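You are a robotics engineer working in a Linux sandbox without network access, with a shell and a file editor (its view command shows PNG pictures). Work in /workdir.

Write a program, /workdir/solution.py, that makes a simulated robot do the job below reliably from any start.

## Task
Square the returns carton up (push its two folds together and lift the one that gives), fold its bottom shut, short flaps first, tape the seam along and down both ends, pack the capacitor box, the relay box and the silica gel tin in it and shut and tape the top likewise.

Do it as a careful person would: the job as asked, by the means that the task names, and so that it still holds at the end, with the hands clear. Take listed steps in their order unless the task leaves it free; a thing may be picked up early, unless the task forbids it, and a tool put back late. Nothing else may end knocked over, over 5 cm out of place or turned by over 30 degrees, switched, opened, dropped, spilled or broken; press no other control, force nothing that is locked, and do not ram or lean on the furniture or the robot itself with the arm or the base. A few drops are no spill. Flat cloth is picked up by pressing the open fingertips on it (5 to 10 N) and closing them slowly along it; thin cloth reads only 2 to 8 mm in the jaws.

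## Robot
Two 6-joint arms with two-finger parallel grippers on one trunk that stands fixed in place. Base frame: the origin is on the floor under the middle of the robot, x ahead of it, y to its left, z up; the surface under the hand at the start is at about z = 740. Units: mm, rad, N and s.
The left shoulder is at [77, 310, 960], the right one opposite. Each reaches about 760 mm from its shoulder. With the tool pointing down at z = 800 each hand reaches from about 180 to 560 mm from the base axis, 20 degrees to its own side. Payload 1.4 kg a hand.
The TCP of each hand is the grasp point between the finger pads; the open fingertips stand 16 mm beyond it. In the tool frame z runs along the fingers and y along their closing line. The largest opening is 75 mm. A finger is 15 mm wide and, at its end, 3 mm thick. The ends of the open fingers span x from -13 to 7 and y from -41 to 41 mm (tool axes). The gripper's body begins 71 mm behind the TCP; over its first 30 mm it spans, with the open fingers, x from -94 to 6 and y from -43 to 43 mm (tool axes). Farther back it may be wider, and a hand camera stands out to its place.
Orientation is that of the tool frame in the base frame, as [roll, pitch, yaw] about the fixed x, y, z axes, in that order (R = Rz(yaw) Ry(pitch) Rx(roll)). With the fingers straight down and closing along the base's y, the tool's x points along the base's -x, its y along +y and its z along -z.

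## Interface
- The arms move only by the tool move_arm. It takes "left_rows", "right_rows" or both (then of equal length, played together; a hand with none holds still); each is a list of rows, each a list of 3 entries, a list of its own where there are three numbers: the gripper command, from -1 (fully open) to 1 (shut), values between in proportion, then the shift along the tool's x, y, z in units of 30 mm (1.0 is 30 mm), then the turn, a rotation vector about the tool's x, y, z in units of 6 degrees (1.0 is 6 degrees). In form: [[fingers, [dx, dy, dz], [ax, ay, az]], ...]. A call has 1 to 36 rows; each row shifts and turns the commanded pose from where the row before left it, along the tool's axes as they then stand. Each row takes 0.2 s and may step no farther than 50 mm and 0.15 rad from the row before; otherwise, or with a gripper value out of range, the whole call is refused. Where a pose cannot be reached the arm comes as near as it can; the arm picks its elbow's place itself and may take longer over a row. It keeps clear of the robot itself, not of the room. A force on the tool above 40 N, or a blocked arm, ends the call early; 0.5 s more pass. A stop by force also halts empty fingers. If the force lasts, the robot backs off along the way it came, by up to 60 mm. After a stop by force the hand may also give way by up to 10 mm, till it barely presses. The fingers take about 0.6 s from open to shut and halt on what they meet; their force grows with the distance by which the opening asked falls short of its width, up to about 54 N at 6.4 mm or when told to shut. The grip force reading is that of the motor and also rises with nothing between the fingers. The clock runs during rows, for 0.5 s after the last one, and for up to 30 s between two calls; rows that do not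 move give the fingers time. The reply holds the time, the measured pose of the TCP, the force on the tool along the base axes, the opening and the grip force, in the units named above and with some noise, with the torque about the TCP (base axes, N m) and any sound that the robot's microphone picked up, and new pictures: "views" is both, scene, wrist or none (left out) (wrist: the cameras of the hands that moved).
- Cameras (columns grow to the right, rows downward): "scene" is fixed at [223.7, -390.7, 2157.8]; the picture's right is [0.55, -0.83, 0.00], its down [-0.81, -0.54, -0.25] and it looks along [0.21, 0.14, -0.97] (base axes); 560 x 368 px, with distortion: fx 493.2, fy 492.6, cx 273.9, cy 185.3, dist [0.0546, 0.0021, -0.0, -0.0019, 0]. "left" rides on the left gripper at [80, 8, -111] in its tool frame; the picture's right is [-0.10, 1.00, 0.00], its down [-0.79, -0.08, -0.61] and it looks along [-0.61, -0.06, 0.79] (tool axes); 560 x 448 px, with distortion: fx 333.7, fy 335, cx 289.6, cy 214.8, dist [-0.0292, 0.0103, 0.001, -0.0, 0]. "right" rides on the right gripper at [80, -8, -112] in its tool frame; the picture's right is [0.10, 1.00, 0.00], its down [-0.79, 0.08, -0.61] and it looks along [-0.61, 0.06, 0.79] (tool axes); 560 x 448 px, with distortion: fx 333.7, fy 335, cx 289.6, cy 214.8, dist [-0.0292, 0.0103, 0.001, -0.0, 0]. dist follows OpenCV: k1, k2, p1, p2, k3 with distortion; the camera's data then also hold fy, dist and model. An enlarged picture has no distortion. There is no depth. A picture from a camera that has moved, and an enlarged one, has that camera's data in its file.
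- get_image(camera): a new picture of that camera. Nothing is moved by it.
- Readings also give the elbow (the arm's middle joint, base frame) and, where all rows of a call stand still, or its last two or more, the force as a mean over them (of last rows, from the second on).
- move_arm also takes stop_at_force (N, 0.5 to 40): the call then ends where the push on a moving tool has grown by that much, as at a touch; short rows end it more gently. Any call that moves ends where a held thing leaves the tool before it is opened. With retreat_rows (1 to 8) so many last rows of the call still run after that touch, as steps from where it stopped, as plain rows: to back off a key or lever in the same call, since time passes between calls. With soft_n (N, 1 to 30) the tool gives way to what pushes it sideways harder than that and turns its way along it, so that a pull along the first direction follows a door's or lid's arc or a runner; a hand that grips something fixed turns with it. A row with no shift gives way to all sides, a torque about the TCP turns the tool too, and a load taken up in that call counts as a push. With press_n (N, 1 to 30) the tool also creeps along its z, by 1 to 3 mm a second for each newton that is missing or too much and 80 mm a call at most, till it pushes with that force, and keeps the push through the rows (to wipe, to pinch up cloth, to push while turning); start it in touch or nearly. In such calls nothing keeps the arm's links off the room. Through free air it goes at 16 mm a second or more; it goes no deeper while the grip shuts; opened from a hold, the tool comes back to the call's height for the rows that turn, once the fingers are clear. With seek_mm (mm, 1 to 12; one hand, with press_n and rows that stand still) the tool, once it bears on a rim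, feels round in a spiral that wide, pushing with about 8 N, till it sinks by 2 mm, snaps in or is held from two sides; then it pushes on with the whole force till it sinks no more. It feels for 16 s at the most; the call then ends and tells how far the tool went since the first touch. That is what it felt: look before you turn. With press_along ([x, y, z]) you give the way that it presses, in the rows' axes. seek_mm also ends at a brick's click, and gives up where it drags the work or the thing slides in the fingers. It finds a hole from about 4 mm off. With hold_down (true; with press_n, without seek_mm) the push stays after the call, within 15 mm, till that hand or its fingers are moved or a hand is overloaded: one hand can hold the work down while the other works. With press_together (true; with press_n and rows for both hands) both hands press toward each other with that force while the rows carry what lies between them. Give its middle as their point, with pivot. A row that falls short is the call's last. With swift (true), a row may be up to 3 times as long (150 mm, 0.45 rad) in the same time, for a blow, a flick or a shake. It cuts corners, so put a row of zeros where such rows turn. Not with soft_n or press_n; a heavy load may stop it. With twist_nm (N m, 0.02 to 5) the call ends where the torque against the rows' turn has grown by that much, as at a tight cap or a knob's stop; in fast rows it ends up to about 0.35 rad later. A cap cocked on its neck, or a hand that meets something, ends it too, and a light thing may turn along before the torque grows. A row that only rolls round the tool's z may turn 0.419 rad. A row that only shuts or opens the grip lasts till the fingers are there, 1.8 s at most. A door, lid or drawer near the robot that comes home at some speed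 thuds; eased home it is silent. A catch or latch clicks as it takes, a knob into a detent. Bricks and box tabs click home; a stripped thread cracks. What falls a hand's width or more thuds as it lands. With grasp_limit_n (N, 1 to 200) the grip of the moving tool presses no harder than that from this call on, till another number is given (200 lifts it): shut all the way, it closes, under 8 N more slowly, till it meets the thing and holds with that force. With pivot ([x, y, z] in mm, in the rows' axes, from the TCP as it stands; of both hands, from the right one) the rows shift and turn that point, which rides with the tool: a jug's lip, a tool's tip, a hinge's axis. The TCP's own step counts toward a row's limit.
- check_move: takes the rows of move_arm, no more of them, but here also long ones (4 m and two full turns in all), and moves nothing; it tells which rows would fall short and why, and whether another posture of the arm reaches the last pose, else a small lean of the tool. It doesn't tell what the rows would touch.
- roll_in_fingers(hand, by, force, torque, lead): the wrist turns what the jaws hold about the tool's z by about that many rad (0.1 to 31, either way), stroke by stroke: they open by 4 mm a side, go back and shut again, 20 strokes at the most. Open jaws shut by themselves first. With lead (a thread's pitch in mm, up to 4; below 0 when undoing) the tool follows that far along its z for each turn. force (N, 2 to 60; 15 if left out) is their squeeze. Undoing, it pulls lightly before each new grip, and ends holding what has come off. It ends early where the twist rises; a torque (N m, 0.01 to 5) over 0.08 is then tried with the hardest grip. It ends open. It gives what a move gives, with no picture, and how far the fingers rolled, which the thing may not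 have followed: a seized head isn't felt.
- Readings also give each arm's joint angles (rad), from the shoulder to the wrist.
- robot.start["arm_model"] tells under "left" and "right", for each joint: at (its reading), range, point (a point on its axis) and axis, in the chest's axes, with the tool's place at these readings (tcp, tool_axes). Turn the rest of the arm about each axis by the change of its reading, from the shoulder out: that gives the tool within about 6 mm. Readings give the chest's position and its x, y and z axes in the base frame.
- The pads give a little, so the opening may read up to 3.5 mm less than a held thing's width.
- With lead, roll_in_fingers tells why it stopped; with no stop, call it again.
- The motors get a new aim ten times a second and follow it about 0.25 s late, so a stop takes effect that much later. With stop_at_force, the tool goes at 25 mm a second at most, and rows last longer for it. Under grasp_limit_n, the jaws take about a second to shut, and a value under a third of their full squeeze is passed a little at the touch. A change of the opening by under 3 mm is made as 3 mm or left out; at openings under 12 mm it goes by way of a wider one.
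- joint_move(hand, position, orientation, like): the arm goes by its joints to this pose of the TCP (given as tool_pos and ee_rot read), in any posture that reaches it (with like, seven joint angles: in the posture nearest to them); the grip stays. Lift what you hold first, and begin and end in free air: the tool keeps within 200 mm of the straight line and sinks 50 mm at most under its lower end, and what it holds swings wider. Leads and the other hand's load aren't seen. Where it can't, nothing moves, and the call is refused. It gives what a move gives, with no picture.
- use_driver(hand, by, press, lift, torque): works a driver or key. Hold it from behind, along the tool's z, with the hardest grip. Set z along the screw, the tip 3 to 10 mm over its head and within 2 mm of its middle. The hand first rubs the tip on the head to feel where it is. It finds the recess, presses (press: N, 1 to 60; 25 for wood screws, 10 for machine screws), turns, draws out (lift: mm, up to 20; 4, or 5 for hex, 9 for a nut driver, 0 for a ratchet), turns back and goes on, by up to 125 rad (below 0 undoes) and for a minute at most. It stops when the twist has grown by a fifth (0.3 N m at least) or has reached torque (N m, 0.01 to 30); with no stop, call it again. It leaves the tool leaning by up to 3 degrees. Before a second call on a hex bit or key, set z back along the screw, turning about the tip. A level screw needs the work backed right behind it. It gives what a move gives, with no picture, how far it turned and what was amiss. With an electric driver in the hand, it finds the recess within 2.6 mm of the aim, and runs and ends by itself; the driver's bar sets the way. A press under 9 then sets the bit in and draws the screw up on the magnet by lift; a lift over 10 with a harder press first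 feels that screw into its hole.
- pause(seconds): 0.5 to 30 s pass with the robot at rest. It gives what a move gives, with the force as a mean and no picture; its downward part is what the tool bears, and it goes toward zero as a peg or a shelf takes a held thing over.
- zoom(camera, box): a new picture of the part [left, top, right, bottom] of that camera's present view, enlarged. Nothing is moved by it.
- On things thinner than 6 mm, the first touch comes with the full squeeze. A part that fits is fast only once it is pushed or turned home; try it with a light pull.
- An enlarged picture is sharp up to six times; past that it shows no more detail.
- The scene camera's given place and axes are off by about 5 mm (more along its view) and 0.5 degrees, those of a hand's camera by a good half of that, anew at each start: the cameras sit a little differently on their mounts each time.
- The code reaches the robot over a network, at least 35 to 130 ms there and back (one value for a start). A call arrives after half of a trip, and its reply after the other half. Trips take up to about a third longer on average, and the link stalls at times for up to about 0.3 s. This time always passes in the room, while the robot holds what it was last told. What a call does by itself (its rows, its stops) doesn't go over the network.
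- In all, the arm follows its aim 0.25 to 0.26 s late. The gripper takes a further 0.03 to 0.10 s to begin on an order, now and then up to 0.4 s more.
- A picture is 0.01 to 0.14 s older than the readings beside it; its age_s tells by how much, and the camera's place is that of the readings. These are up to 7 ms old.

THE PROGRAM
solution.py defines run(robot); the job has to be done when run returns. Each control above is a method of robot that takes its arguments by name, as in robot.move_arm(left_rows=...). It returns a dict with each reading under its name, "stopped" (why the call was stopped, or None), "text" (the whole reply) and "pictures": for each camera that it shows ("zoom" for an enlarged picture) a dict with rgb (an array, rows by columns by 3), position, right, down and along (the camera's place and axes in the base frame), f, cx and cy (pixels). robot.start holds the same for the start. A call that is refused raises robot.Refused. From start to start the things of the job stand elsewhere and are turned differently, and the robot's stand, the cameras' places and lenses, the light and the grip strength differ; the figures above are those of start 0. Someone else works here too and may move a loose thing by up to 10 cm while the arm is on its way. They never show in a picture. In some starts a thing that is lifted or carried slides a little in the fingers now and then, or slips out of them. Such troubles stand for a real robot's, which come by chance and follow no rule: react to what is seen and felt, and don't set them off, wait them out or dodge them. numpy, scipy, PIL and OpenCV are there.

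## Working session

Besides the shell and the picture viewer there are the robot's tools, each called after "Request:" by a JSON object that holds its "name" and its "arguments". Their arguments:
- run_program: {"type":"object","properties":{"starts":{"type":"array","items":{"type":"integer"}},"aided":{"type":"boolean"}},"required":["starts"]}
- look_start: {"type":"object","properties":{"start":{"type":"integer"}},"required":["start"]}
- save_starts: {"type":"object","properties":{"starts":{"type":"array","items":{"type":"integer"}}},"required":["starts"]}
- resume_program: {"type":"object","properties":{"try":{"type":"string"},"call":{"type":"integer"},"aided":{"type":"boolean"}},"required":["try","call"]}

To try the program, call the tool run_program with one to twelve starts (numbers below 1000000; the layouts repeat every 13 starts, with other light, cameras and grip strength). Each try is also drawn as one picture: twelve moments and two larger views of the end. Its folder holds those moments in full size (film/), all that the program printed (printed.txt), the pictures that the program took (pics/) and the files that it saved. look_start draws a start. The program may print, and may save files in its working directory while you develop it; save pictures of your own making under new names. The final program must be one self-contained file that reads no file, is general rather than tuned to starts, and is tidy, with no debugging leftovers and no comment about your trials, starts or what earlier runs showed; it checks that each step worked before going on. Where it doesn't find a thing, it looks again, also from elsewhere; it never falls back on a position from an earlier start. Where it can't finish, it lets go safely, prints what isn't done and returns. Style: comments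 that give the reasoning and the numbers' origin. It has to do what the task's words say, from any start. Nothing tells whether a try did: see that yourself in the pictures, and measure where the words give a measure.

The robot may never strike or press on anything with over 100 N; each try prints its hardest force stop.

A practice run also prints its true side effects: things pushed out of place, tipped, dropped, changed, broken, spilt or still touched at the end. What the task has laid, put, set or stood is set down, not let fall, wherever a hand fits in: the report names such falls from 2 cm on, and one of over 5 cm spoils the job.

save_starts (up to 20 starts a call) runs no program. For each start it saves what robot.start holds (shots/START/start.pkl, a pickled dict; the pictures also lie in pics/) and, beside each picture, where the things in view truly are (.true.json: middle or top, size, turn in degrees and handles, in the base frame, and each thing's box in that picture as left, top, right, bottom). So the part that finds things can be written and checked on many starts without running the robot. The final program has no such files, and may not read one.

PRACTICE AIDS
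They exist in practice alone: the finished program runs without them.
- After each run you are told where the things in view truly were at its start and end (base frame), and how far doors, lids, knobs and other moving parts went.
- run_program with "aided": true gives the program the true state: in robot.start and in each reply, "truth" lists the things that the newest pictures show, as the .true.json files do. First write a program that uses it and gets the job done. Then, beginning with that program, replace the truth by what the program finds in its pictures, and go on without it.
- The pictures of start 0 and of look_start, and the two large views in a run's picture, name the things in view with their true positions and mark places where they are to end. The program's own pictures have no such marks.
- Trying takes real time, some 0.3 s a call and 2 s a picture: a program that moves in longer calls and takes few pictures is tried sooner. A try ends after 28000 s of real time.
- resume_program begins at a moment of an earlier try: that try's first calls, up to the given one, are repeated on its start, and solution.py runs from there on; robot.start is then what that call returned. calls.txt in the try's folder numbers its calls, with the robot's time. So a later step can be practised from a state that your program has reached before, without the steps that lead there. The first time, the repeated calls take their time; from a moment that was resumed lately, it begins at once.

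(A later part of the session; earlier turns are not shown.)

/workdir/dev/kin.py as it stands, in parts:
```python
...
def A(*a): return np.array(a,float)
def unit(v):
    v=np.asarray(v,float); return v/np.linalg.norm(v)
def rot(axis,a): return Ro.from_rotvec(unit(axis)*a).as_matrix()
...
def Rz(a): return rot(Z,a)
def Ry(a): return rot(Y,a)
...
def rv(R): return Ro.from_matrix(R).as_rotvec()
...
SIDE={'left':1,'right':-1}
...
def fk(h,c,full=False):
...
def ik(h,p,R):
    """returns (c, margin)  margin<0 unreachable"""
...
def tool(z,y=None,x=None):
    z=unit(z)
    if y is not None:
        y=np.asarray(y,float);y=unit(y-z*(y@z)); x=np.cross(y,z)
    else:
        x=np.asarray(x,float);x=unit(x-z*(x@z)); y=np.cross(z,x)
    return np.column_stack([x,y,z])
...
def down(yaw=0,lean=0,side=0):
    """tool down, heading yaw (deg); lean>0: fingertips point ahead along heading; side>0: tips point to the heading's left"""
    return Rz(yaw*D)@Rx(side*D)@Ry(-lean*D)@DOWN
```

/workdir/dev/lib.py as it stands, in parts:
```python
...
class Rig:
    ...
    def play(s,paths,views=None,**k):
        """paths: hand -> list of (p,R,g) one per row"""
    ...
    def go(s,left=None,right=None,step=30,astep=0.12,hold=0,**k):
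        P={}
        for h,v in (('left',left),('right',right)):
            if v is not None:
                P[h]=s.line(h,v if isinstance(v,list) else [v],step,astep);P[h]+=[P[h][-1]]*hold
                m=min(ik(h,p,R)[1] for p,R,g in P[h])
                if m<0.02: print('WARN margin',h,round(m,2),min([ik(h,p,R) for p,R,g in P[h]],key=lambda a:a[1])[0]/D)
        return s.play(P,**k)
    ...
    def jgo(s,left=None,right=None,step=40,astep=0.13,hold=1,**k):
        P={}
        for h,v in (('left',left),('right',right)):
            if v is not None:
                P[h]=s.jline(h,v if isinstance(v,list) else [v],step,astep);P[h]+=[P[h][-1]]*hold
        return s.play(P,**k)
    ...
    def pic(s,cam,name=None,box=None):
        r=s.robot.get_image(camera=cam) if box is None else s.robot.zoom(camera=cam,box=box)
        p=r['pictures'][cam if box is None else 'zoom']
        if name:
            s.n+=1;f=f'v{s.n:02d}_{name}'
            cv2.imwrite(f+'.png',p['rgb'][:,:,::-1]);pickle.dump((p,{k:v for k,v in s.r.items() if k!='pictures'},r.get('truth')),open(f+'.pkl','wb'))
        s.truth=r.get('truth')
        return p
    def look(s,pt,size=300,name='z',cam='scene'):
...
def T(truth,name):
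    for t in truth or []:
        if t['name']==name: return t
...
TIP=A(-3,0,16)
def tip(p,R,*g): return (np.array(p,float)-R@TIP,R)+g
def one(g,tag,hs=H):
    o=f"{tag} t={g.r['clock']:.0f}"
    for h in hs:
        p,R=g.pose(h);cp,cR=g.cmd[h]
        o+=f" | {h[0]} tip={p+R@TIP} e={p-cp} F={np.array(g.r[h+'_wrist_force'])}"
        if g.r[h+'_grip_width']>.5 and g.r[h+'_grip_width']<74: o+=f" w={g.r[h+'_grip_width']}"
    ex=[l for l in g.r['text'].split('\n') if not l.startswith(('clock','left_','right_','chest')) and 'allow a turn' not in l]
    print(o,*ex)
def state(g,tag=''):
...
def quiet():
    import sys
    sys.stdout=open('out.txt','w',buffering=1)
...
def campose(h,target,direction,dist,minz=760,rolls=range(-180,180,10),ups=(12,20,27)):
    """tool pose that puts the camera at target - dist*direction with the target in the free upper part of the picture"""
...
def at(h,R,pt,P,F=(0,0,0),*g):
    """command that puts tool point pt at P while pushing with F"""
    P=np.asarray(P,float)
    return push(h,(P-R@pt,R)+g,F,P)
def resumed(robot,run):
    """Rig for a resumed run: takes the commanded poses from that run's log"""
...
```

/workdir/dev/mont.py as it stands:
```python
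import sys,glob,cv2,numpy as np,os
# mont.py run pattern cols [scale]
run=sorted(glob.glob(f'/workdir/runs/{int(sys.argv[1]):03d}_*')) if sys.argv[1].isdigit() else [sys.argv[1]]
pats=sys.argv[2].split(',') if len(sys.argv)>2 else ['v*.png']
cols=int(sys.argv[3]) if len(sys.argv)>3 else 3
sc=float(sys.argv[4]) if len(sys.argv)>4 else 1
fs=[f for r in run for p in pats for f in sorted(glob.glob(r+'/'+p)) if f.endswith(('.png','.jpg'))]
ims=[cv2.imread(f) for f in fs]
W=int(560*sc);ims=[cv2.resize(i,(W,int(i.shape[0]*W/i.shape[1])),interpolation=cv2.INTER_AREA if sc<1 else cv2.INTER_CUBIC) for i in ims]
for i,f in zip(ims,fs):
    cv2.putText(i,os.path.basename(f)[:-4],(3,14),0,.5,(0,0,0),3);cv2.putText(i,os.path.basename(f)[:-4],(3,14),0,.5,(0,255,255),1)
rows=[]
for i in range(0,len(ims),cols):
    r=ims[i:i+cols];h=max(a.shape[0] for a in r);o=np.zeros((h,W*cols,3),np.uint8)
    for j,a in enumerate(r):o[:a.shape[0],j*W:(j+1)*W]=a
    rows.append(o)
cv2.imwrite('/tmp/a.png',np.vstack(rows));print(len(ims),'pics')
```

```bash
cd /workdir; cat runs/013*/out.txt | cut -c1-200
```

```text
s t=30 | l tip=[470.7 120.4 741.6] e=[-3.4  5.   0.3] F=[-2.6  4.7  3.7] | r tip=[ 499.8 -165.6  900.7] e=[  1.3 -18.8   8. ] F=[-2.7 -5.7  7.4] every row is in reach
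   STATE  C=[484.0, 0.0, 743.0] yaw=-85.0 tilt=0 LW=74
90 t=32 | l tip=[470.7 120.4 741.6] e=[-3.4  5.   0.3] F=[-2.2  5.4  4.6] | r tip=[ 501.1 -113.4  902.2] e=[ 6.9 -1.   1.2] F=[-4.6 -3.5 -0.6]
   STATE bent C=[486.0, 0.0, 744.0] yaw=-84.0 tilt=0 LW=93
50 t=38 | r tip=[ 504.3 -232.4  864.1] e=[-1.6 -0.2 -0.4] F=[-0.4  0.7  0.2]
   STATE free C=[483.0, 1.0, 742.0] yaw=-85.0 tilt=0 LW=50
40 t=40 | r tip=[ 506.6 -252.6  845.1] e=[-1.1  0.1  1.4] F=[0.4 0.2 0.6]
   STATE free C=[483.0, 1.0, 742.0] yaw=-85.0 tilt=0 LW=41
30 t=41 | r tip=[ 507.8 -269.4  821.6] e=[-1.4  0.   1.9] F=[ 1.  -0.9  1.2]
   STATE free C=[483.0, 1.0, 742.0] yaw=-85.0 tilt=0 LW=31
20 t=43 | r tip=[ 509.2 -282.6  795.2] e=[-1.1 -0.8  2.1] F=[-0.1  0.5  1.2]
   STATE free C=[483.0, 1.0, 742.0] yaw=-85.0 tilt=0 LW=21
10 t=44 | r tip=[ 510.2 -290.   765.5] e=[-0.7 -0.6  0.7] F=[ 0.6 -0.9  1.3]
   STATE free C=[482.0, 1.0, 742.0] yaw=-85.0 tilt=0 LW=11
90 t=51 | l tip=[470.7 120.3 741.6] e=[-3.4  4.9  0.3] F=[-1.1  3.9  4.1] | r tip=[ 497.8 -114.4  902.6] e=[ 3.7 -1.9  1.6] F=[-3.3 -4.1  0.2]
   STATE bent C=[483.0, 0.0, 743.0] yaw=-85.0 tilt=1 LW=93
50 t=86 | r tip=[ 503.7 -231.4  864.4] e=[-2.2  0.7 -0.1] F=[2.7 0.7 0.5]
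   STATE free C=[482.0, 1.0, 742.0] yaw=-85.0 tilt=0 LW=51
40 t=87 | r tip=[ 506.3 -252.6  843.8] e=[-1.4  0.1  0.1] F=[ 2.3  1.  -0.3]
   STATE free C=[482.0, 1.0, 742.0] yaw=-85.0 tilt=0 LW=41
30 t=89 | r tip=[ 509.  -269.8  820.9] e=[-0.2 -0.4  1.2] F=[-2.3 -1.2  0.7]
   STATE free C=[481.0, 1.0, 742.0] yaw=-85.0 tilt=0 LW=32
20 t=90 | r tip=[ 510.2 -282.8  795.6] e=[-0.2 -1.1  2.5] F=[ 0.7 -1.1  0.5]
   STATE free C=[481.0, 1.0, 742.0] yaw=-85.0 tilt=0 LW=22
10 t=92 | r tip=[ 510.7 -290.2  767.5] e=[-0.3 -0.9  2.7] F=[-2.7 -0.8  0.9]
   STATE free C=[481.0, 1.0, 742.0] yaw=-85.0 tilt=0 LW=12
90 t=99 | l tip=[470.7 120.2 741.6] e=[-3.4  4.8  0.3] F=[-1.5  3.5  4.3] | r tip=[ 496.1 -115.1  903.4] e=[ 2.  -2.6  2.4] F=[-4.1 -3.  -0.4]
   STATE bent C=[481.0, 0.0, 743.0] yaw=-85.0 tilt=1 LW=92
50 t=164 | r tip=[ 504.9 -231.7  864.3] e=[-1.1  0.4 -0.2] F=[2.5 1.  0.4]
   STATE free C=[481.0, 0.0, 742.0] yaw=-85.0 tilt=0 LW=51
40 t=166 | r tip=[ 507.2 -251.9  845.1] e=[-0.6  0.7  1.4] F=[ 1.4  0.5 -0.4]
   STATE free C=[481.0, 1.0, 742.0] yaw=-85.0 tilt=0 LW=42
30 t=167 | r tip=[ 508.8 -268.5  822.5] e=[-0.5  0.9  2.8] F=[-1.3 -0.8  0.4]
   STATE free C=[481.0, 1.0, 742.0] yaw=-85.0 tilt=0 LW=32
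20 t=168 | r tip=[ 510.1 -281.5  795.9] e=[-0.3  0.2  2.8] F=[ 0.7 -0.8  1. ]
   STATE free C=[481.0, 1.0, 742.0] yaw=-85.0 tilt=0 LW=22
10 t=170 | r tip=[ 511.1 -289.9  767.3] e=[ 0.1 -0.6  2.5] F=[-0.8 -0.1  0.8]
   STATE free C=[481.0, 1.0, 742.0] yaw=-85.0 tilt=0 LW=12
```

```bash
cd /workdir; cat > solution.py <<'E'
import sys; sys.path.insert(0,'/workdir/dev')
from lib import *
def run(robot):
    quiet()
    g=resumed(robot,12)
    C,yaw=A(484,1,740),5
    u=Rz((yaw-90)*D)@X;v=np.cross(Z,u)
    P=lambda a,b,c:C+a*u+b*v+c*Z
    RL=down(yaw,5,-33);RR=down(yaw,10,-13)
    PT=A(-3,5,7)
    def arc(a,f):
        c=A(117+167*np.cos(a*D),3+167*np.sin(a*D));d=unit(c-A(-120,0));c=c+d*3
        return at('right',RR,PT,P(c[0],0,c[1]),-f*(d[0]*u+d[1]*Z))
    g.go(right=[arc(80,3),arc(90,1)],hold=1,step=12);state(g)
    RF=tool(Rz(-30*D)@A(1,0,-.3),x=Rz(-30*D)@-Y)
    g.go(left=tip(P(-150,-20,110),RL),hold=0)
    g.jgo(left=tip(P(-150,-110,110),RF));one(g,'pre');state(g)
    def fl(a):
        return tip(P(-118+60*np.sin(a*D)-6*np.cos(a*D),-51-60*np.cos(a*D)-6*np.sin(a*D),90),RF)
    for top in (30,60,90,110,130):
        g.go(left=[fl(a) for a in range(0,top+1,10)],step=15,hold=2);one(g,top,['left']);state(g,'bent')
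        if top==90:g.look(P(0,0,50),450,'s');g.pic('left','l')
        g.go(left=[fl(a) for a in range(top,-11,-10)],step=15,hold=1);state(g,'free')
    robot.pause(seconds=10);state(g,'later')
    g.look(P(0,0,50),450,'s');g.pic('left','l')
E
```

```text
(no output)
```

Request:
{"name": "resume_program", "arguments": {"try": "012_start6", "call": 26, "aided": true}}

```text
start 6: the program ran to its end; ended at 59 s after 32 calls; force stops 0; side effects: w carton back is still touched; w carton left is still touched; w carton left bottom is still touched; picture: runs/014_start6/film.png
truly, at the start (base frame, mm): returns carton middle [491.0, -7.0, 742.0], turned -85.0 degrees; capacitor box middle [599.0, 328.0, 769.0], turned -21.0 degrees; returns carton inside top [446.0, -11.0, 828.0], turned -85.0 degrees; relay box middle [494.0, 263.0, 766.0], turned -79.0 degrees; silica gel tin middle [611.0, 190.0, 769.0], turned -178.0 degrees; returns carton front bottom flap middle [397.0, -15.0, 742.0], turned to 0.0 degrees (shut 90.0, open 0.0); returns carton left bottom flap middle [398.0, 21.0, 749.0], turned to 0.0 degrees (shut 90.0, open 0.0); returns carton back bottom flap middle [412.0, -184.0, 752.0], turned to 0.0 degrees (shut 90.0, open 0.0); returns carton left wall middle [488.0, 28.0, 749.0], turned to 2.0 degrees (shut 90.0, open 0.0); returns carton back wall middle [505.0, -176.0, 752.0], turned to 178.0 degrees (shut 90.0, open 0.0); returns carton left top flap middle [578.0, 36.0, 749.0], turned to 0.0 degrees (shut 90.0, open 0.0); returns carton front top flap middle [584.0, 1.0, 742.0], turned to 0.0 degrees (shut 90.0, open 0.0); returns board middle [492.0, 263.0, 744.0], turned -79.0 degrees; returns carton back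 top flap middle [599.0, -168.0, 752.0], turned to 0.0 degrees (shut 90.0, open 0.0)
truly, at the end (base frame, mm): returns carton middle [497.0, -110.0, 746.0], turned -78.0 degrees; capacitor box middle [599.0, 328.0, 769.0], turned -21.0 degrees; relay box middle [494.0, 263.0, 766.0], turned -79.0 degrees; silica gel tin middle [611.0, 190.0, 769.0], turned -178.0 degrees; returns carton left bottom flap middle [377.0, 31.0, 827.0], turned to 0.1 degrees (shut 90.0, open 0.0); returns carton left wall middle [465.0, 49.0, 826.0], turned to 120.7 degrees (shut 90.0, open 0.0); returns carton back wall middle [483.0, -29.0, 899.0], turned to 59.3 degrees (shut 90.0, open 0.0); returns carton right wall middle [515.0, -189.0, 820.0], turned to 120.7 degrees (shut 90.0, open 0.0); returns carton back bottom flap middle [391.0, -48.0, 901.0], turned to 0.0 degrees (shut 90.0, open 0.0); returns carton right bottom flap middle [427.0, -207.0, 821.0], turned to -0.0 degrees (shut 90.0, open 0.0); returns carton back top flap middle [575.0, -10.0, 897.0], turned to 0.0 degrees (shut 90.0, open 0.0); returns carton left top flap middle [554.0, 67.0, 824.0], turned to 1.1 degrees (shut 90.0, open 0.0); returns carton right top flap middle [603.0, -171.0, 818.0], turned to -0.0 degrees (shut 90.0, open 0.0); returns carton front bottom flap middle [405.0, -129.0, 748.0], turned to 0.2 degrees (shut 90.0, open 0.0); returns carton front top flap middle [589.0, -91.0, 745.0], turned to 1.0 degrees (shut 90.0, open 0.0); returns board middle [492.0, 263.0, 744.0], turned -79.0 degrees
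truly, parts that move: returns carton front bottom flap turns from 90 (shut) to 0 (open) degrees: 0 at the start, 0 to 0.2 on the way, 0.2 at the end; returns carton left bottom flap turns from 90 (shut) to 0 (open) degrees: 0 at the start, 0 to 0.1 on the way, 0.1 at the end; returns carton back bottom flap turns from 90 (shut) to 0 (open) degrees: 0 at the start, 0 to 0 on the way, 0 at the end; returns carton left wall turns from 90 (shut) to 0 (open) degrees: 2 at the start, 2 to 127.7 on the way, 120.7 at the end; returns carton back wall turns from 90 (shut) to 0 (open) degrees: 178 at the start, 52.3 to 178 on the way, 59.3 at the end; returns carton left top flap turns from 90 (shut) to 0 (open) degrees: 0 at the start, 0 to 1.1 on the way, 1.1 at the end; returns carton front top flap turns from 90 (shut) to 0 (open) degrees: 0 at the start, 0 to 1 on the way, 1 at the end; returns carton back top flap turns from 90 (shut) to 0 (open) degrees: 0 at the start, 0 to 0 on the way, 0 at the end
```

```bash
cd /workdir; cat runs/014*/out.txt | cut -c1-200; python dev/mont.py 14 'v*.png' 2
```

```text
   STATE  C=[486.0, 0.0, 743.0] yaw=-84.0 tilt=0 LW=89 RW=89
WARN target margin left -0.32 [346.6 145.9 854.6] [ -12.    40.2  173.6 -106.3  -17.2  -84.7]
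pre t=35 | l tip=[325.  147.  781.8] e=[-0.9 -1.4  0.4] F=[-0.8 -0.5 -3. ] | r tip=[ 501.7 -121.   903.6] e=[5.5 0.6 0.1] F=[-2.8 -3.5 -1.8]
   STATE  C=[442.0, 27.0, 742.0] yaw=-70.0 tilt=0 LW=78 RW=78
WARN margin left -0.42 [ -19.9   49.4  169.8 -112.3   -9.6  -87.1]
STOPPED ['left hand out of reach, approached as far as the arm can: row 1 (row 1: joint 3, 4 at its end (1 is at the shoulder); short by 5.0 mm and 0.035 rad)']
30 t=36 | l tip=[329.7 143.4 787.5] e=[0. 0. 0.] F=[0.6 0.7 2.8] left hand out of reach, approached as far as the arm can: row 1 (row 1: joint 3, 4 at its end (1 is at the shoulder); short by 5.0 mm a
   STATE bent C=[442.0, 27.0, 742.0] yaw=-70.0 tilt=0 LW=78 RW=78
WARN margin left -0.44 [ -16.7   49.9  170.3 -113.   -12.7  -86.1]
STOPPED ['left hand out of reach, approached as far as the arm can: row 1 (row 1: joint 4 at its end (1 is at the shoulder); short by 5.0 mm and 0.035 rad)']
   STATE free C=[442.0, 27.0, 742.0] yaw=-70.0 tilt=0 LW=78 RW=78
WARN margin left -0.42 [ -19.9   49.4  169.8 -112.3   -9.6  -87.1]
STOPPED ['left hand out of reach, approached as far as the arm can: row 1 (row 1: joint 4 at its end (1 is at the shoulder); short by 8.0 mm and 0.052 rad)']
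60 t=38 | l tip=[337.7 136.7 795.8] e=[0. 0. 0.] F=[0.6 0.9 2.4] left hand out of reach, approached as far as the arm can: row 1 (row 1: joint 4 at its end (1 is at the shoulder); short by 8.0 mm and 
   STATE bent C=[442.0, 27.0, 742.0] yaw=-70.0 tilt=0 LTF=1 LW=78 RW=78
WARN margin left -0.44 [ -16.7   49.9  170.3 -113.   -12.7  -86.1]
STOPPED ['left hand out of reach, approached as far as the arm can: row 2 (row 2: joint 4 at its end (1 is at the shoulder); short by 6.0 mm and 0.035 rad)']
   STATE free C=[442.0, 27.0, 742.0] yaw=-70.0 tilt=0 LTF=1 LW=77 RW=77
WARN margin left -0.42 [ -19.9   49.4  169.8 -112.3   -9.6  -87.1]
STOPPED ['left hand out of reach, approached as far as the arm can: row 1 (row 1: joint 4 at its end (1 is at the shoulder); short by 11.0 mm and 0.105 rad)']
90 t=40 | l tip=[351.9 121.5 807.2] e=[0. 0. 0.] F=[ 0.4  0.5 -2.2] left hand out of reach, approached as far as the arm can: row 1 (row 1: joint 4 at its end (1 is at the shoulder); short by 11.0 mm 
   STATE bent C=[442.0, 28.0, 742.0] yaw=-70.0 tilt=0 LTF=1 LW=78 RW=77
WARN margin left -0.44 [ -16.7   49.9  170.3 -113.   -12.7  -86.1]
STOPPED ['left hand out of reach, approached as far as the arm can: row 8 (row 8: joint 4 at its end (1 is at the shoulder); short by 9.0 mm and 0.0 rad)']
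   STATE free C=[485.0, -99.0, 754.0] yaw=-80.0 tilt=5 LTF=1 LW=120 RW=120
WARN margin left -0.42 [ -19.9   49.4  169.8 -112.3   -9.6  -87.1]
STOPPED ['left hand out of reach, approached as far as the arm can: row 1 (row 1: joint 4 at its end (1 is at the shoulder); short by 8.0 mm and 0.017 rad)']
110 t=44 | l tip=[417.3  61.9 821.9] e=[0. 0. 0.] F=[-0.6  0.9 -2.7] left hand out of reach, approached as far as the arm can: row 1 (row 1: joint 4 at its end (1 is at the shoulder); short by 8.0 mm 
   STATE bent C=[486.0, -92.0, 752.0] yaw=-79.0 tilt=4 LTF=1 LW=121 RW=121
WARN margin left -0.44 [ -16.7   49.9  170.3 -113.   -12.7  -86.1]
STOPPED ['left hand out of reach, approached as far as the arm can: row 5 (row 5: joint 4 at its end (1 is at the shoulder); short by 13.0 mm and 0.017 rad)']
   STATE free C=[488.0, -107.0, 761.0] yaw=-80.0 tilt=7 FTF=1 LTF=1 LW=128 RW=128
WARN margin left -0.42 [ -19.9   49.4  169.8 -112.3   -9.6  -87.1]
STOPPED ['left hand out of reach, approached as far as the arm can: row 1 (row 1: joint 4 at its end (1 is at the shoulder); short by 9.0 mm and 0.017 rad)']
130 t=46 | l tip=[419.3  57.6 835.4] e=[0. 0. 0.] F=[ 0.1  1.5 -1.8] left hand out of reach, approached as far as the arm can: row 1 (row 1: joint 4 at its end (1 is at the shoulder); short by 9.0 mm 
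   STATE bent C=[490.0, -98.0, 759.0] yaw=-78.0 tilt=6 FTF=1 LTF=1 LW=126 RW=126
WARN margin left -0.44 [ -16.7   49.9  170.3 -113.   -12.7  -86.1]
STOPPED ['left hand out of reach, approached as far as the arm can: row 8 (row 8: joint 4 at its end (1 is at the shoulder); short by 11.0 mm and 0.0 rad)']
   STATE free C=[497.0, -110.0, 747.0] yaw=-78.0 tilt=2 FTF=1 LTF=1 LW=121 RW=121
   STATE later C=[497.0, -110.0, 746.0] yaw=-78.0 tilt=2 FTF=1 LTF=1 LW=121 RW=121
4 pics
```

View /tmp/a.png

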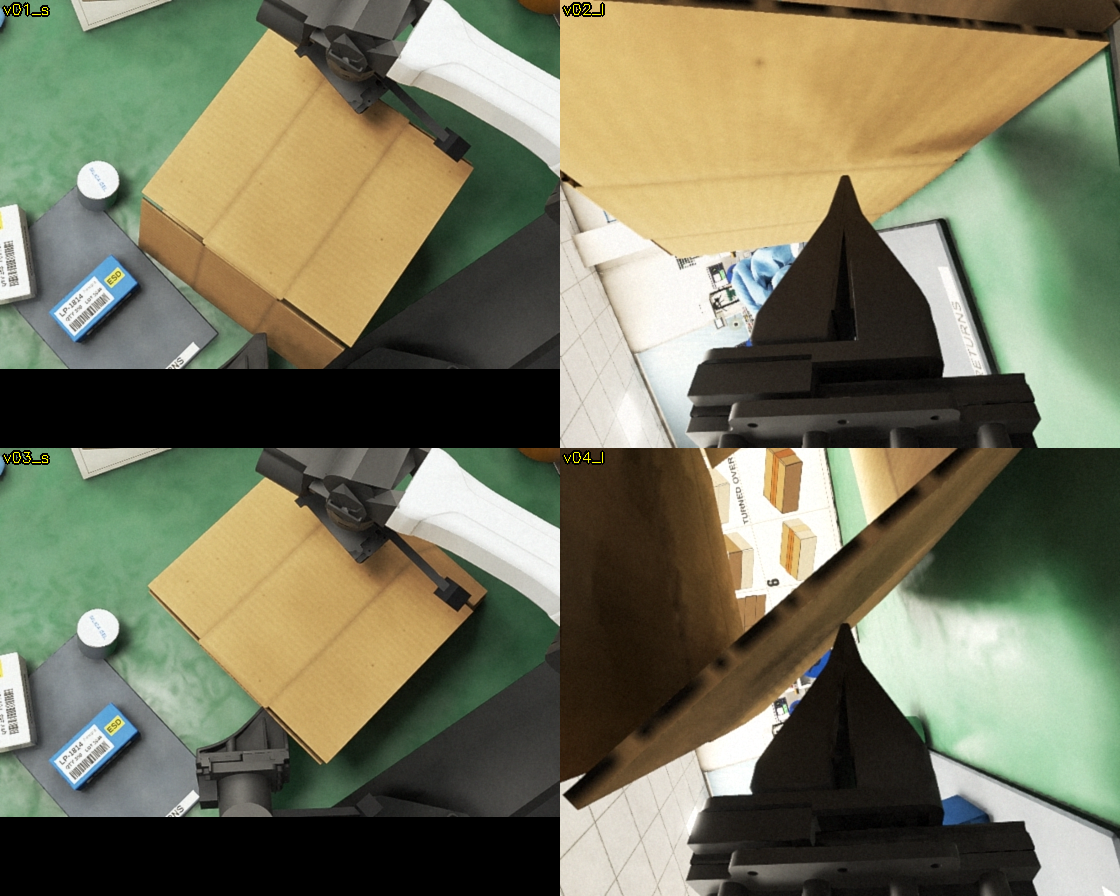

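```bash
cd /workdir; cat > /tmp/s.py <<'E'
import sys; sys.path.insert(0,'/workdir/dev')
from lib import *
def sq(h,yaw,beta,phi):
    s=SIDE[h]
    return Rz(yaw*D)@Ry(-phi*D)@down(-90*s,beta)
def test(C,yaw,bl,br,p0,dphi=-90,z0=825,z1=900):
    u=Rz((yaw-90)*D)@X;o=[]
    for h,b in(('left',bl),('right',br)):
        m=9
        for t in np.linspace(0,1,5):
            R=sq(h,yaw,b,p0+dphi*t);P=A(C[0],C[1],z0+(z1-z0)*min(1,2*t))-SIDE[h]*120*u
            m=min(m,ik(h,P-R@TIP,R)[1])
        o.append(m)
    return o
for C in((484,0),(450,-100),(400,-200),(450,-200),(500,-200),(420,-280),(480,-280)):
  for yaw in (0,-15,-30):
    o=f'{C} {yaw}:'
    for k,h in enumerate(H):
        b=max((test(C,yaw,b,b,p)[k],b,p) for b in(55,65,75,85) for p in(15,30,45,60,75,90))
        o+=f'  {h} m={b[0]:.2f} beta={b[1]} phi0={b[2]} | m(60,45)={test(C,yaw,60,60,45)[k]:.2f} m(60,60)={test(C,yaw,60,60,60)[k]:.2f}'
    print(o)
E
python /tmp/s.py
```

```text
(484, 0) 0:  left m=0.09 beta=75 phi0=75 | m(60,45)=-0.63 m(60,60)=-0.26  right m=0.09 beta=75 phi0=75 | m(60,45)=-0.63 m(60,60)=-0.26
(484, 0) -15:  left m=-0.18 beta=55 phi0=90 | m(60,45)=-0.84 m(60,60)=-0.68  right m=0.27 beta=65 phi0=45 | m(60,45)=0.33 m(60,60)=0.03
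(484, 0) -30:  left m=-0.52 beta=55 phi0=90 | m(60,45)=-0.94 m(60,60)=-0.83  right m=0.33 beta=55 phi0=45 | m(60,45)=0.22 m(60,60)=-0.13
(450, -100) 0:  left m=0.20 beta=65 phi0=60 | m(60,45)=-0.08 m(60,60)=0.23  right m=-0.02 beta=55 phi0=75 | m(60,45)=-0.85 m(60,60)=-0.41
(450, -100) -15:  left m=0.02 beta=85 phi0=90 | m(60,45)=-0.66 m(60,60)=-0.44  right m=0.13 beta=75 phi0=60 | m(60,45)=-0.13 m(60,60)=0.01
(450, -100) -30:  left m=-0.31 beta=55 phi0=90 | m(60,45)=-0.85 m(60,60)=-0.70  right m=0.15 beta=65 phi0=30 | m(60,45)=0.05 m(60,60)=-0.53
(400, -200) 0:  left m=0.32 beta=65 phi0=45 | m(60,45)=0.28 m(60,60)=0.24  right m=-0.78 beta=55 phi0=60 | m(60,45)=-0.83 m(60,60)=-1.05
(400, -200) -15:  left m=0.20 beta=75 phi0=60 | m(60,45)=-0.32 m(60,60)=-0.10  right m=-0.14 beta=55 phi0=60 | m(60,45)=-0.37 m(60,60)=-0.23
(400, -200) -30:  left m=-0.13 beta=65 phi0=90 | m(60,45)=-0.77 m(60,60)=-0.59  right m=-0.02 beta=65 phi0=45 | m(60,45)=-0.02 m(60,60)=-0.41
(450, -200) 0:  left m=0.31 beta=85 phi0=15 | m(60,45)=0.02 m(60,60)=0.18  right m=-0.44 beta=55 phi0=75 | m(60,45)=-0.96 m(60,60)=-0.86
(450, -200) -15:  left m=0.15 beta=85 phi0=90 | m(60,45)=-0.56 m(60,60)=-0.35  right m=-0.14 beta=65 phi0=75 | m(60,45)=-0.54 m(60,60)=-0.25
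(450, -200) -30:  left m=-0.36 beta=55 phi0=90 | m(60,45)=-1.00 m(60,60)=-0.82  right m=0.09 beta=75 phi0=60 | m(60,45)=-0.05 m(60,60)=-0.18
(500, -200) 0:  left m=0.31 beta=85 phi0=45 | m(60,45)=-0.24 m(60,60)=-0.06  right m=-0.26 beta=55 phi0=90 | m(60,45)=-0.94 m(60,60)=-0.82
(500, -200) -15:  left m=0.12 beta=85 phi0=90 | m(60,45)=-0.80 m(60,60)=-0.59  right m=-0.03 beta=55 phi0=75 | m(60,45)=-0.83 m(60,60)=-0.43
(500, -200) -30:  left m=-0.60 beta=55 phi0=90 | m(60,45)=-1.23 m(60,60)=-1.05  right m=0.07 beta=75 phi0=45 | m(60,45)=-0.11 m(60,60)=0.01
(420, -280) 0:  left m=0.42 beta=75 phi0=45 | m(60,45)=0.07 m(60,60)=0.18  right m=-0.88 beta=65 phi0=90 | m(60,45)=-1.02 m(60,60)=-1.00
(420, -280) -15:  left m=0.27 beta=85 phi0=75 | m(60,45)=-0.52 m(60,60)=-0.32  right m=-0.62 beta=55 phi0=60 | m(60,45)=-0.75 m(60,60)=-0.98
(420, -280) -30:  left m=-0.19 beta=85 phi0=90 | m(60,45)=-1.04 m(60,60)=-0.84  right m=-0.10 beta=55 phi0=60 | m(60,45)=-0.34 m(60,60)=-0.12
(480, -280) 0:  left m=0.35 beta=85 phi0=45 | m(60,45)=-0.22 m(60,60)=-0.09  right m=-0.86 beta=55 phi0=75 | m(60,45)=-0.99 m(60,60)=-0.90
(480, -280) -15:  left m=0.15 beta=85 phi0=90 | m(60,45)=-0.82 m(60,60)=-0.61  right m=-0.33 beta=55 phi0=75 | m(60,45)=-0.93 m(60,60)=-0.82
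(480, -280) -30:  left m=-0.61 beta=75 phi0=90 | m(60,45)=-1.31 m(60,60)=-1.11  right m=-0.03 beta=65 phi0=75 | m(60,45)=-0.47 m(60,60)=-0.16
```

```bash
cd /workdir; cat >> dev/lib.py <<'E'
def sq(h,yaw,beta,phi):
    return Rz(yaw*D)@Ry(-phi*D)@down(-90*SIDE[h],beta)
def oline(g,h,pts,pt=TIP,step=15,astep=.1):
    """tool point pt goes straight through the waypoints (P,R[,grip]); the orientation follows the joints"""
    p0,R0=g.cmd[h];P0=p0+R0@pt;gr=g.g[h];out=[]
    for w in pts:
        P1,R1=np.array(w[0],float),w[1]
        if len(w)>2:gr=w[2]
        c0=ik(h,P0-R0@pt,R0)[0];c1=ik(h,P1-R1@pt,R1)[0]
        n=int(max(1,np.ceil(np.linalg.norm(P1-P0)/step),np.ceil(np.abs(c1-c0)[3:].sum()/astep*.8),np.ceil(np.linalg.norm(rv(R0.T@R1))/astep)))
        for i in range(1,n+1):
            R=fk(h,c0+(c1-c0)*i/n)[1];out.append((P0+(P1-P0)*i/n-R@pt,R,gr))
        P0,R0=P1,R1
    m=min(ik(h,p,R)[1] for p,R,_ in out)
    if m<.02:print('WARN oline',h,round(m,2))
    return out
E
cat > solution.py <<'E'
import sys; sys.path.insert(0,'/workdir/dev')
from lib import *
def run(robot):
    quiet()
    g=resumed(robot,12)
    C,yaw=A(484,1,740),5
    u=Rz((yaw-90)*D)@X;v=np.cross(Z,u)
    P=lambda a,b,c:C+a*u+b*v+c*Z
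    RL=down(yaw,5,-33);RR=down(yaw,10,-13)
    PT=A(-3,5,7)
    def arc(a,f):
        c=A(117+167*np.cos(a*D),3+167*np.sin(a*D));d=unit(c-A(-120,0));c=c+d*3
        return at('right',RR,PT,P(c[0],0,c[1]),-f*(d[0]*u+d[1]*Z))
    g.go(right=[arc(80,3),arc(90,1)],hold=1,step=12);state(g)
    E=A(-11,0,16)
    SL=lambda f:sq('left',yaw,75,f+5);SR=lambda f:sq('right',yaw,75,f-5)
    g.play({'right':oline(g,'right',[(P(124,0,160),down(yaw,15,10)),(P(124,0,150),down(yaw+20,30,20)),(P(122,0,90),SR(75))],E)});one(g,'r');state(g)
    g.play({'left':oline(g,'left',[(P(-128,0,30),RL),(P(-123,0,85),SL(75))],E)});one(g,'l');state(g)
    g.play({'left':oline(g,'left',[(P(-123,0,85),SL(75),-1)],E)*3,'right':oline(g,'right',[(P(123,0,85),SR(75),-1)],E)*3});one(g,'open');state(g)
    g.play({h:[g.cmd[h]+(-1,)]*4 for h in H},press_n=5,press_together=True);one(g,'press');state(g)
    g.look(P(0,0,50),450,'s')
    def turn(h,a,z):
        p,R=c0[h];M=rot(-u,a*D);return (P(0,0,z)+M@(p-P(0,0,85)),M@R,-1)
    c0=dict(g.cmd)
    path=[(0,100)]+[(a,max(85*np.cos(a*D)+136*np.sin(a*D)+12,0)) for a in range(5,91,5)]
    g.play({h:[turn(h,a,z) for a,z in path] for h in H},press_n=5,press_together=True);one(g,'turned');state(g)
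    g.play({h:[turn(h,90,z) for z in (144,140,137,137)] for h in H},press_n=5,press_together=True);one(g,'down');state(g)
    g.look(P(0,0,100),450,'s')
    g.go(**{h:(g.cmd[h][0]-SIDE[h]*u*50,None) for h in H},step=8,hold=2);one(g,'free');state(g)
    robot.pause(seconds=5);state(g)
    g.look(P(0,0,100),450,'s')
E
```

```text
(no output)
```

Request:
{"name": "resume_program", "arguments": {"try": "012_start6", "call": 26, "aided": true}}

```text
start 6: the program crashed; ended at 49 s after 8 calls; force stops 1, the hardest at 57 N; side effects: w carton is still touched; w carton right is still touched; w carton left is still touched; w returns board is still touched; w carton right bottom is still touched; picture: runs/015_start6/film.png
truly, at the start (base frame, mm): returns carton middle [491.0, -7.0, 742.0], turned -85.0 degrees; capacitor box middle [599.0, 328.0, 769.0], turned -21.0 degrees; returns carton inside top [446.0, -11.0, 828.0], turned -85.0 degrees; relay box middle [494.0, 263.0, 766.0], turned -79.0 degrees; silica gel tin middle [611.0, 190.0, 769.0], turned -178.0 degrees; returns carton front bottom flap middle [397.0, -15.0, 742.0], turned to 0.0 degrees (shut 90.0, open 0.0); returns carton left bottom flap middle [398.0, 21.0, 749.0], turned to 0.0 degrees (shut 90.0, open 0.0); returns carton back bottom flap middle [412.0, -184.0, 752.0], turned to 0.0 degrees (shut 90.0, open 0.0); returns carton left wall middle [488.0, 28.0, 749.0], turned to 2.0 degrees (shut 90.0, open 0.0); returns carton back wall middle [505.0, -176.0, 752.0], turned to 178.0 degrees (shut 90.0, open 0.0); returns carton left top flap middle [578.0, 36.0, 749.0], turned to 0.0 degrees (shut 90.0, open 0.0); returns carton front top flap middle [584.0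, 1.0, 742.0], turned to 0.0 degrees (shut 90.0, open 0.0); returns board middle [492.0, 263.0, 744.0], turned -79.0 degrees; returns carton back top flap middle [599.0, -168.0, 752.0], turned to 0.0 degrees (shut 90.0, open 0.0)
truly, at the end (base frame, mm): returns carton middle [491.0, 18.0, 792.0], turned -85.0 degrees; capacitor box middle [599.0, 328.0, 769.0], turned -21.0 degrees; relay box middle [494.0, 263.0, 766.0], turned -79.0 degrees; silica gel tin middle [611.0, 191.0, 769.0], turned -178.0 degrees; returns carton right wall middle [503.0, -152.0, 857.0], turned to 58.2 degrees (shut 90.0, open 0.0); returns carton right top flap middle [593.0, -144.0, 859.0], turned to -0.0 degrees (shut 90.0, open 0.0); returns carton left wall middle [483.0, 90.0, 871.0], turned to 58.2 degrees (shut 90.0, open 0.0); returns carton right bottom flap middle [413.0, -159.0, 855.0], turned to -0.0 degrees (shut 90.0, open 0.0); returns carton left bottom flap middle [394.0, 83.0, 869.0], turned to 0.0 degrees (shut 90.0, open 0.0); returns board middle [492.0, 263.0, 744.0], turned -79.0 degrees; returns carton back wall middle [495.0, -79.0, 936.0], turned to 121.8 degrees (shut 90.0, open 0.0); returns carton left top flap middle [573.0, 98.0, 873.0], turned to 0.0 degrees (shut 90.0, open 0.0); returns carton back top flap middle [589.0, -71.0, 938.0], turned to 0.0 degrees (shut 90.0, open 0.0); returns carton front bottom flap middle [397.0, 10.0, 790.0], turned to 0.1 degrees (shut 90.0, open 0.0); returns carton back bottom flap middle [402.0, -86.0, 933.0], turned to 0.0 degrees (shut 90.0, open 0.0); returns carton front top flap middle [584.0, 25.0, 794.0], turned to 0.1 degrees (shut 90.0, open 0.0)
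truly, parts that move: returns carton front bottom flap turns from 90 (shut) to 0 (open) degrees: 0 at the start, 0 to 0.1 on the way, 0.1 at the end; returns carton left bottom flap turns from 90 (shut) to 0 (open) degrees: 0 at the start, 0 to 0 on the way, 0 at the end; returns carton back bottom flap turns from 90 (shut) to 0 (open) degrees: 0 at the start, 0 to 0 on the way, 0 at the end; returns carton left wall turns from 90 (shut) to 0 (open) degrees: 2 at the start, 2 to 89.4 on the way, 58.2 at the end; returns carton back wall turns from 90 (shut) to 0 (open) degrees: 178 at the start, 90.6 to 178 on the way, 121.8 at the end; returns carton left top flap turns from 90 (shut) to 0 (open) degrees: 0 at the start, 0 to 0 on the way, 0 at the end; returns carton front top flap turns from 90 (shut) to 0 (open) degrees: 0 at the start, 0 to 0.1 on the way, 0.1 at the end; returns carton back top flap turns from 90 (shut) to 0 (open) degrees: 0 at the start, 0 to 0 on the way, 0 at the end
Traceback (most recent call last):
  File "solution.py", line 19, in run
    g.play({'left':oline(g,'left',[(P(-123,0,85),SL(75),-1)],E)*3,'right':oline(g,'right',[(P(123,0,85),SR(75),-1)],E)*3});one(g,'open');state(g)
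    ~~~~~~^^^^^^^^^^^^^^^^^^^^^^^^^^^^^^^^^^^^^^^^^^^^^^^^^^^^^^^^^^^^^^^^^^^^^^^^^^^^^^^^^^^^^^^^^^^^^^^^^^^^^^^^^^^^^^^^
  File "/workdir/dev/lib.py", line 35, in play
    s.call(**a,**k)
    ~~~~~~^^^^^^^^^
  File "/workdir/dev/lib.py", line 19, in call
    s.r=s.robot.move_arm(**k)
        ~~~~~~~~~~~~~~~~^^^^^
Refused: row 15 steps farther than a row can; nothing moved
```

```bash
cd /workdir; cat runs/015*/out.txt | cut -c1-330; python dev/mont.py 15 'v*.png' 3
```

```text
   STATE  C=[486.0, 0.0, 743.0] yaw=-84.0 tilt=0 LW=89 RW=89
r t=42 | l tip=[470.6 120.4 741.6] e=[-3.5  5.   0.3] F=[-1.1  4.2  3.8] | r tip=[ 507.4 -125.2  826.9] e=[ 4.9 -3.3 -0.2] F=[ 1.  -3.3  0.2]
   STATE  C=[487.0, 2.0, 762.0] yaw=-83.0 tilt=9 LW=66 RW=66
WARN oline left -0.14
STOPPED ['stops so far: 1, the hardest at 57 N', 'stopped in row 31 (left hand): the force on the tool passed its limit at 57 N (the readings are from after the stop); the commanded pose is now the measured one']
l t=49 | l tip=[477.9 138.  794. ] e=[0. 0. 0.] F=[-3.5 -1.7  4.1] | r tip=[ 505.9 -125.   824.7] e=[ 3.3 -3.1 -2.4] F=[-0.5 -1.  -0.4] stops so far: 1, the hardest at 57 N stopped in row 31 (left hand): the force on the tool passed its limit at 57 N (the readings are from after the stop); the commanded pose is now the measured 
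   STATE  C=[491.0, 18.0, 792.0] yaw=-85.0 tilt=3 LW=58 RW=58
WARN oline left -0.14Traceback (most recent call last):
  File "/workdir/dev/mont.py", line 17, in <module>
    cv2.imwrite('/tmp/a.png',np.vstack(rows));print(len(ims),'pics')
                             ~~~~~~~~~^^^^^^
    return _nx.concatenate(arrs, 0, dtype=dtype, casting=casting)
           ~~~~~~~~~~~~~~~^^^^^^^^^^^^^^^^^^^^^^^^^^^^^^^^^^^^^^^
ValueError: need at least one array to concatenate
```

View /tmp/a.png

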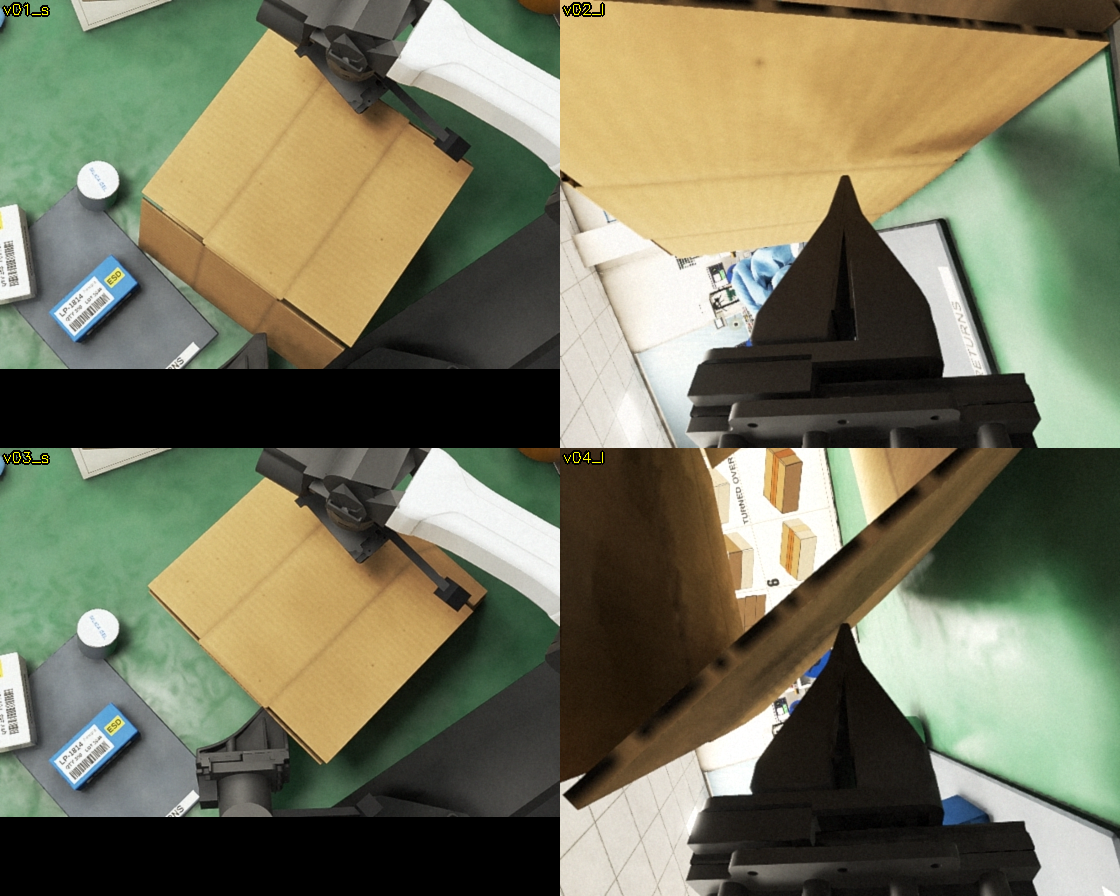

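```bash
cd /workdir; ls runs/015*/film; python dev/mont.py 15 'film/0[6-9]*,film/1*' 3
```

```text
00_30s.png
01_30s.png
02_39s.png
03_39s.png
04_39s.png
05_39s.png
06_49s.png
07_49s.png
08_49s.png
09_49s.png
10_49s.png
11_49s.png
6 pics
```

View /tmp/a.png

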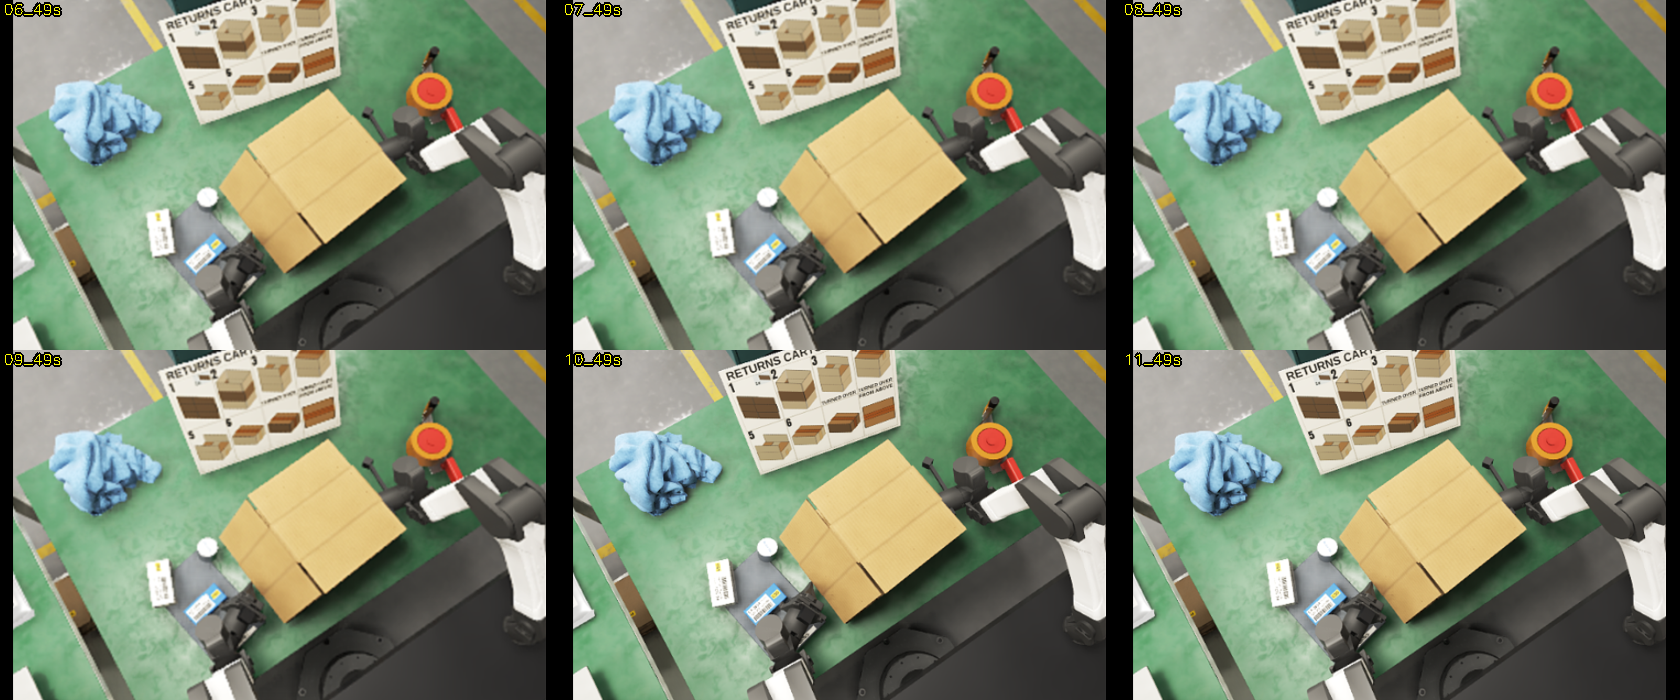

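```bash
cd /workdir; ls runs/004_start6/*.png runs/005_start6/*.png runs/007*/*.png| xargs -n1 basename | tr '\n' ' '; cat > solution.py <<'E'
import sys; sys.path.insert(0,'/workdir/dev')
from lib import *
def run(robot):
    quiet()
    g=Rig(robot)
    P=A(430,-120,950)
    for i,(yaw,gr) in enumerate(((-10,1),(80,1),(80,-1))):
        R=down(yaw)
        cp,cR=campose('left',P+A(0,0,70),A(.25,-1,0),380,minz=800)
        g.jgo(right=(P,R,gr),left=(cp,cR,-1),hold=3)
        c=g.pic('left','l');g.look(P+A(0,0,70),260,'z','left')
E
```

```text
film.png v01_map.png v02_map.png v03_map.png v04_map.png v05_map.png v06_map.png v07_r.png v08_r.png v09_r.png v10_r.png v11_r.png v12_r.png v13_hand.png v14_hand.png v15_hand.png v16_hand.png v17_hand.png v18_hand.png v19_hand.png v20_hand.png film.png v01_s.png v02_r.png v03_s.png v04_s.png v05_r.png v06_s.png v07_s.png v08_r.png v09_s.png v10_s.png v11_s.png v12_s.png v13_r.png v14_s.png film.png v01_s.png v02_s.png v03_s.png v04_s.png v05_s.png 
```

Request:
{"name": "run_program", "arguments": {"starts": [6]}}

```text
start 6: the program ran to its end; ended at 12 s after 12 calls; force stops 0; side effects: none; picture: runs/016_start6/film.png
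truly, at the start (base frame, mm): returns carton middle [491.0, -7.0, 742.0], turned -85.0 degrees; capacitor box middle [599.0, 328.0, 769.0], turned -21.0 degrees; returns carton inside top [446.0, -11.0, 828.0], turned -85.0 degrees; relay box middle [494.0, 263.0, 766.0], turned -79.0 degrees; silica gel tin middle [611.0, 190.0, 769.0], turned -178.0 degrees; returns carton front bottom flap middle [397.0, -15.0, 742.0], turned to 0.0 degrees (shut 90.0, open 0.0); returns carton left bottom flap middle [398.0, 21.0, 749.0], turned to 0.0 degrees (shut 90.0, open 0.0); returns carton back bottom flap middle [412.0, -184.0, 752.0], turned to 0.0 degrees (shut 90.0, open 0.0); returns carton left wall middle [488.0, 28.0, 749.0], turned to 2.0 degrees (shut 90.0, open 0.0); returns carton back wall middle [505.0, -176.0, 752.0], turned to 178.0 degrees (shut 90.0, open 0.0); returns carton left top flap middle [578.0, 36.0, 749.0], turned to 0.0 degrees (shut 90.0, open 0.0); returns carton front top flap middle [584.0, 1.0, 742.0], turned to 0.0 degrees (shut 90.0, open 0.0); returns board middle [492.0, 263.0, 744.0], turned -79.0 degrees; returns carton back top flap middle [599.0, -168.0, 752.0], turned to 0.0 degrees (shut 90.0, open 0.0)
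truly, at the end (base frame, mm): capacitor box middle [599.0, 328.0, 769.0], turned -21.0 degrees; returns carton inside top [446.0, -11.0, 828.0], turned -85.0 degrees; relay box middle [494.0, 263.0, 766.0], turned -79.0 degrees; silica gel tin middle [611.0, 190.0, 769.0], turned -178.0 degrees; returns carton back bottom flap middle [412.0, -184.0, 752.0], turned to 0.0 degrees (shut 90.0, open 0.0); returns carton back wall middle [505.0, -176.0, 752.0], turned to 178.0 degrees (shut 90.0, open 0.0); returns carton front bottom flap middle [397.0, -15.0, 742.0], turned to 0.0 degrees (shut 90.0, open 0.0); returns carton left bottom flap middle [398.0, 21.0, 749.0], turned to 0.0 degrees (shut 90.0, open 0.0); returns carton left wall middle [488.0, 28.0, 749.0], turned to 2.0 degrees (shut 90.0, open 0.0); returns carton back top flap middle [599.0, -168.0, 752.0], turned to 0.0 degrees (shut 90.0, open 0.0); returns carton front top flap middle [584.0, 1.0, 742.0], turned to 0.0 degrees (shut 90.0, open 0.0); returns carton left top flap middle [578.0, 36.0, 749.0], turned to 0.0 degrees (shut 90.0, open 0.0); returns board middle [492.0, 263.0, 744.0], turned -79.0 degrees; red tape gun middle [496.0, -468.0, 769.0], turned -12.0 degrees; leaflet middle [861.0, -127.0, 873.0], turned -102.0 degrees
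truly, parts that move: returns carton front bottom flap turns from 90 (shut) to 0 (open) degrees: 0 at the start, 0 to 0 on the way, 0 at the end; returns carton left bottom flap turns from 90 (shut) to 0 (open) degrees: 0 at the start, 0 to 0 on the way, 0 at the end; returns carton back bottom flap turns from 90 (shut) to 0 (open) degrees: 0 at the start, 0 to 0 on the way, 0 at the end; returns carton left wall turns from 90 (shut) to 0 (open) degrees: 2 at the start, 2 to 2 on the way, 2 at the end; returns carton back wall turns from 90 (shut) to 0 (open) degrees: 178 at the start, 178 to 178 on the way, 178 at the end; returns carton left top flap turns from 90 (shut) to 0 (open) degrees: 0 at the start, 0 to 0 on the way, 0 at the end; returns carton front top flap turns from 90 (shut) to 0 (open) degrees: 0 at the start, 0 to 0 on the way, 0 at the end; returns carton back top flap turns from 90 (shut) to 0 (open) degrees: 0 at the start, 0 to 0 on the way, 0 at the end
```

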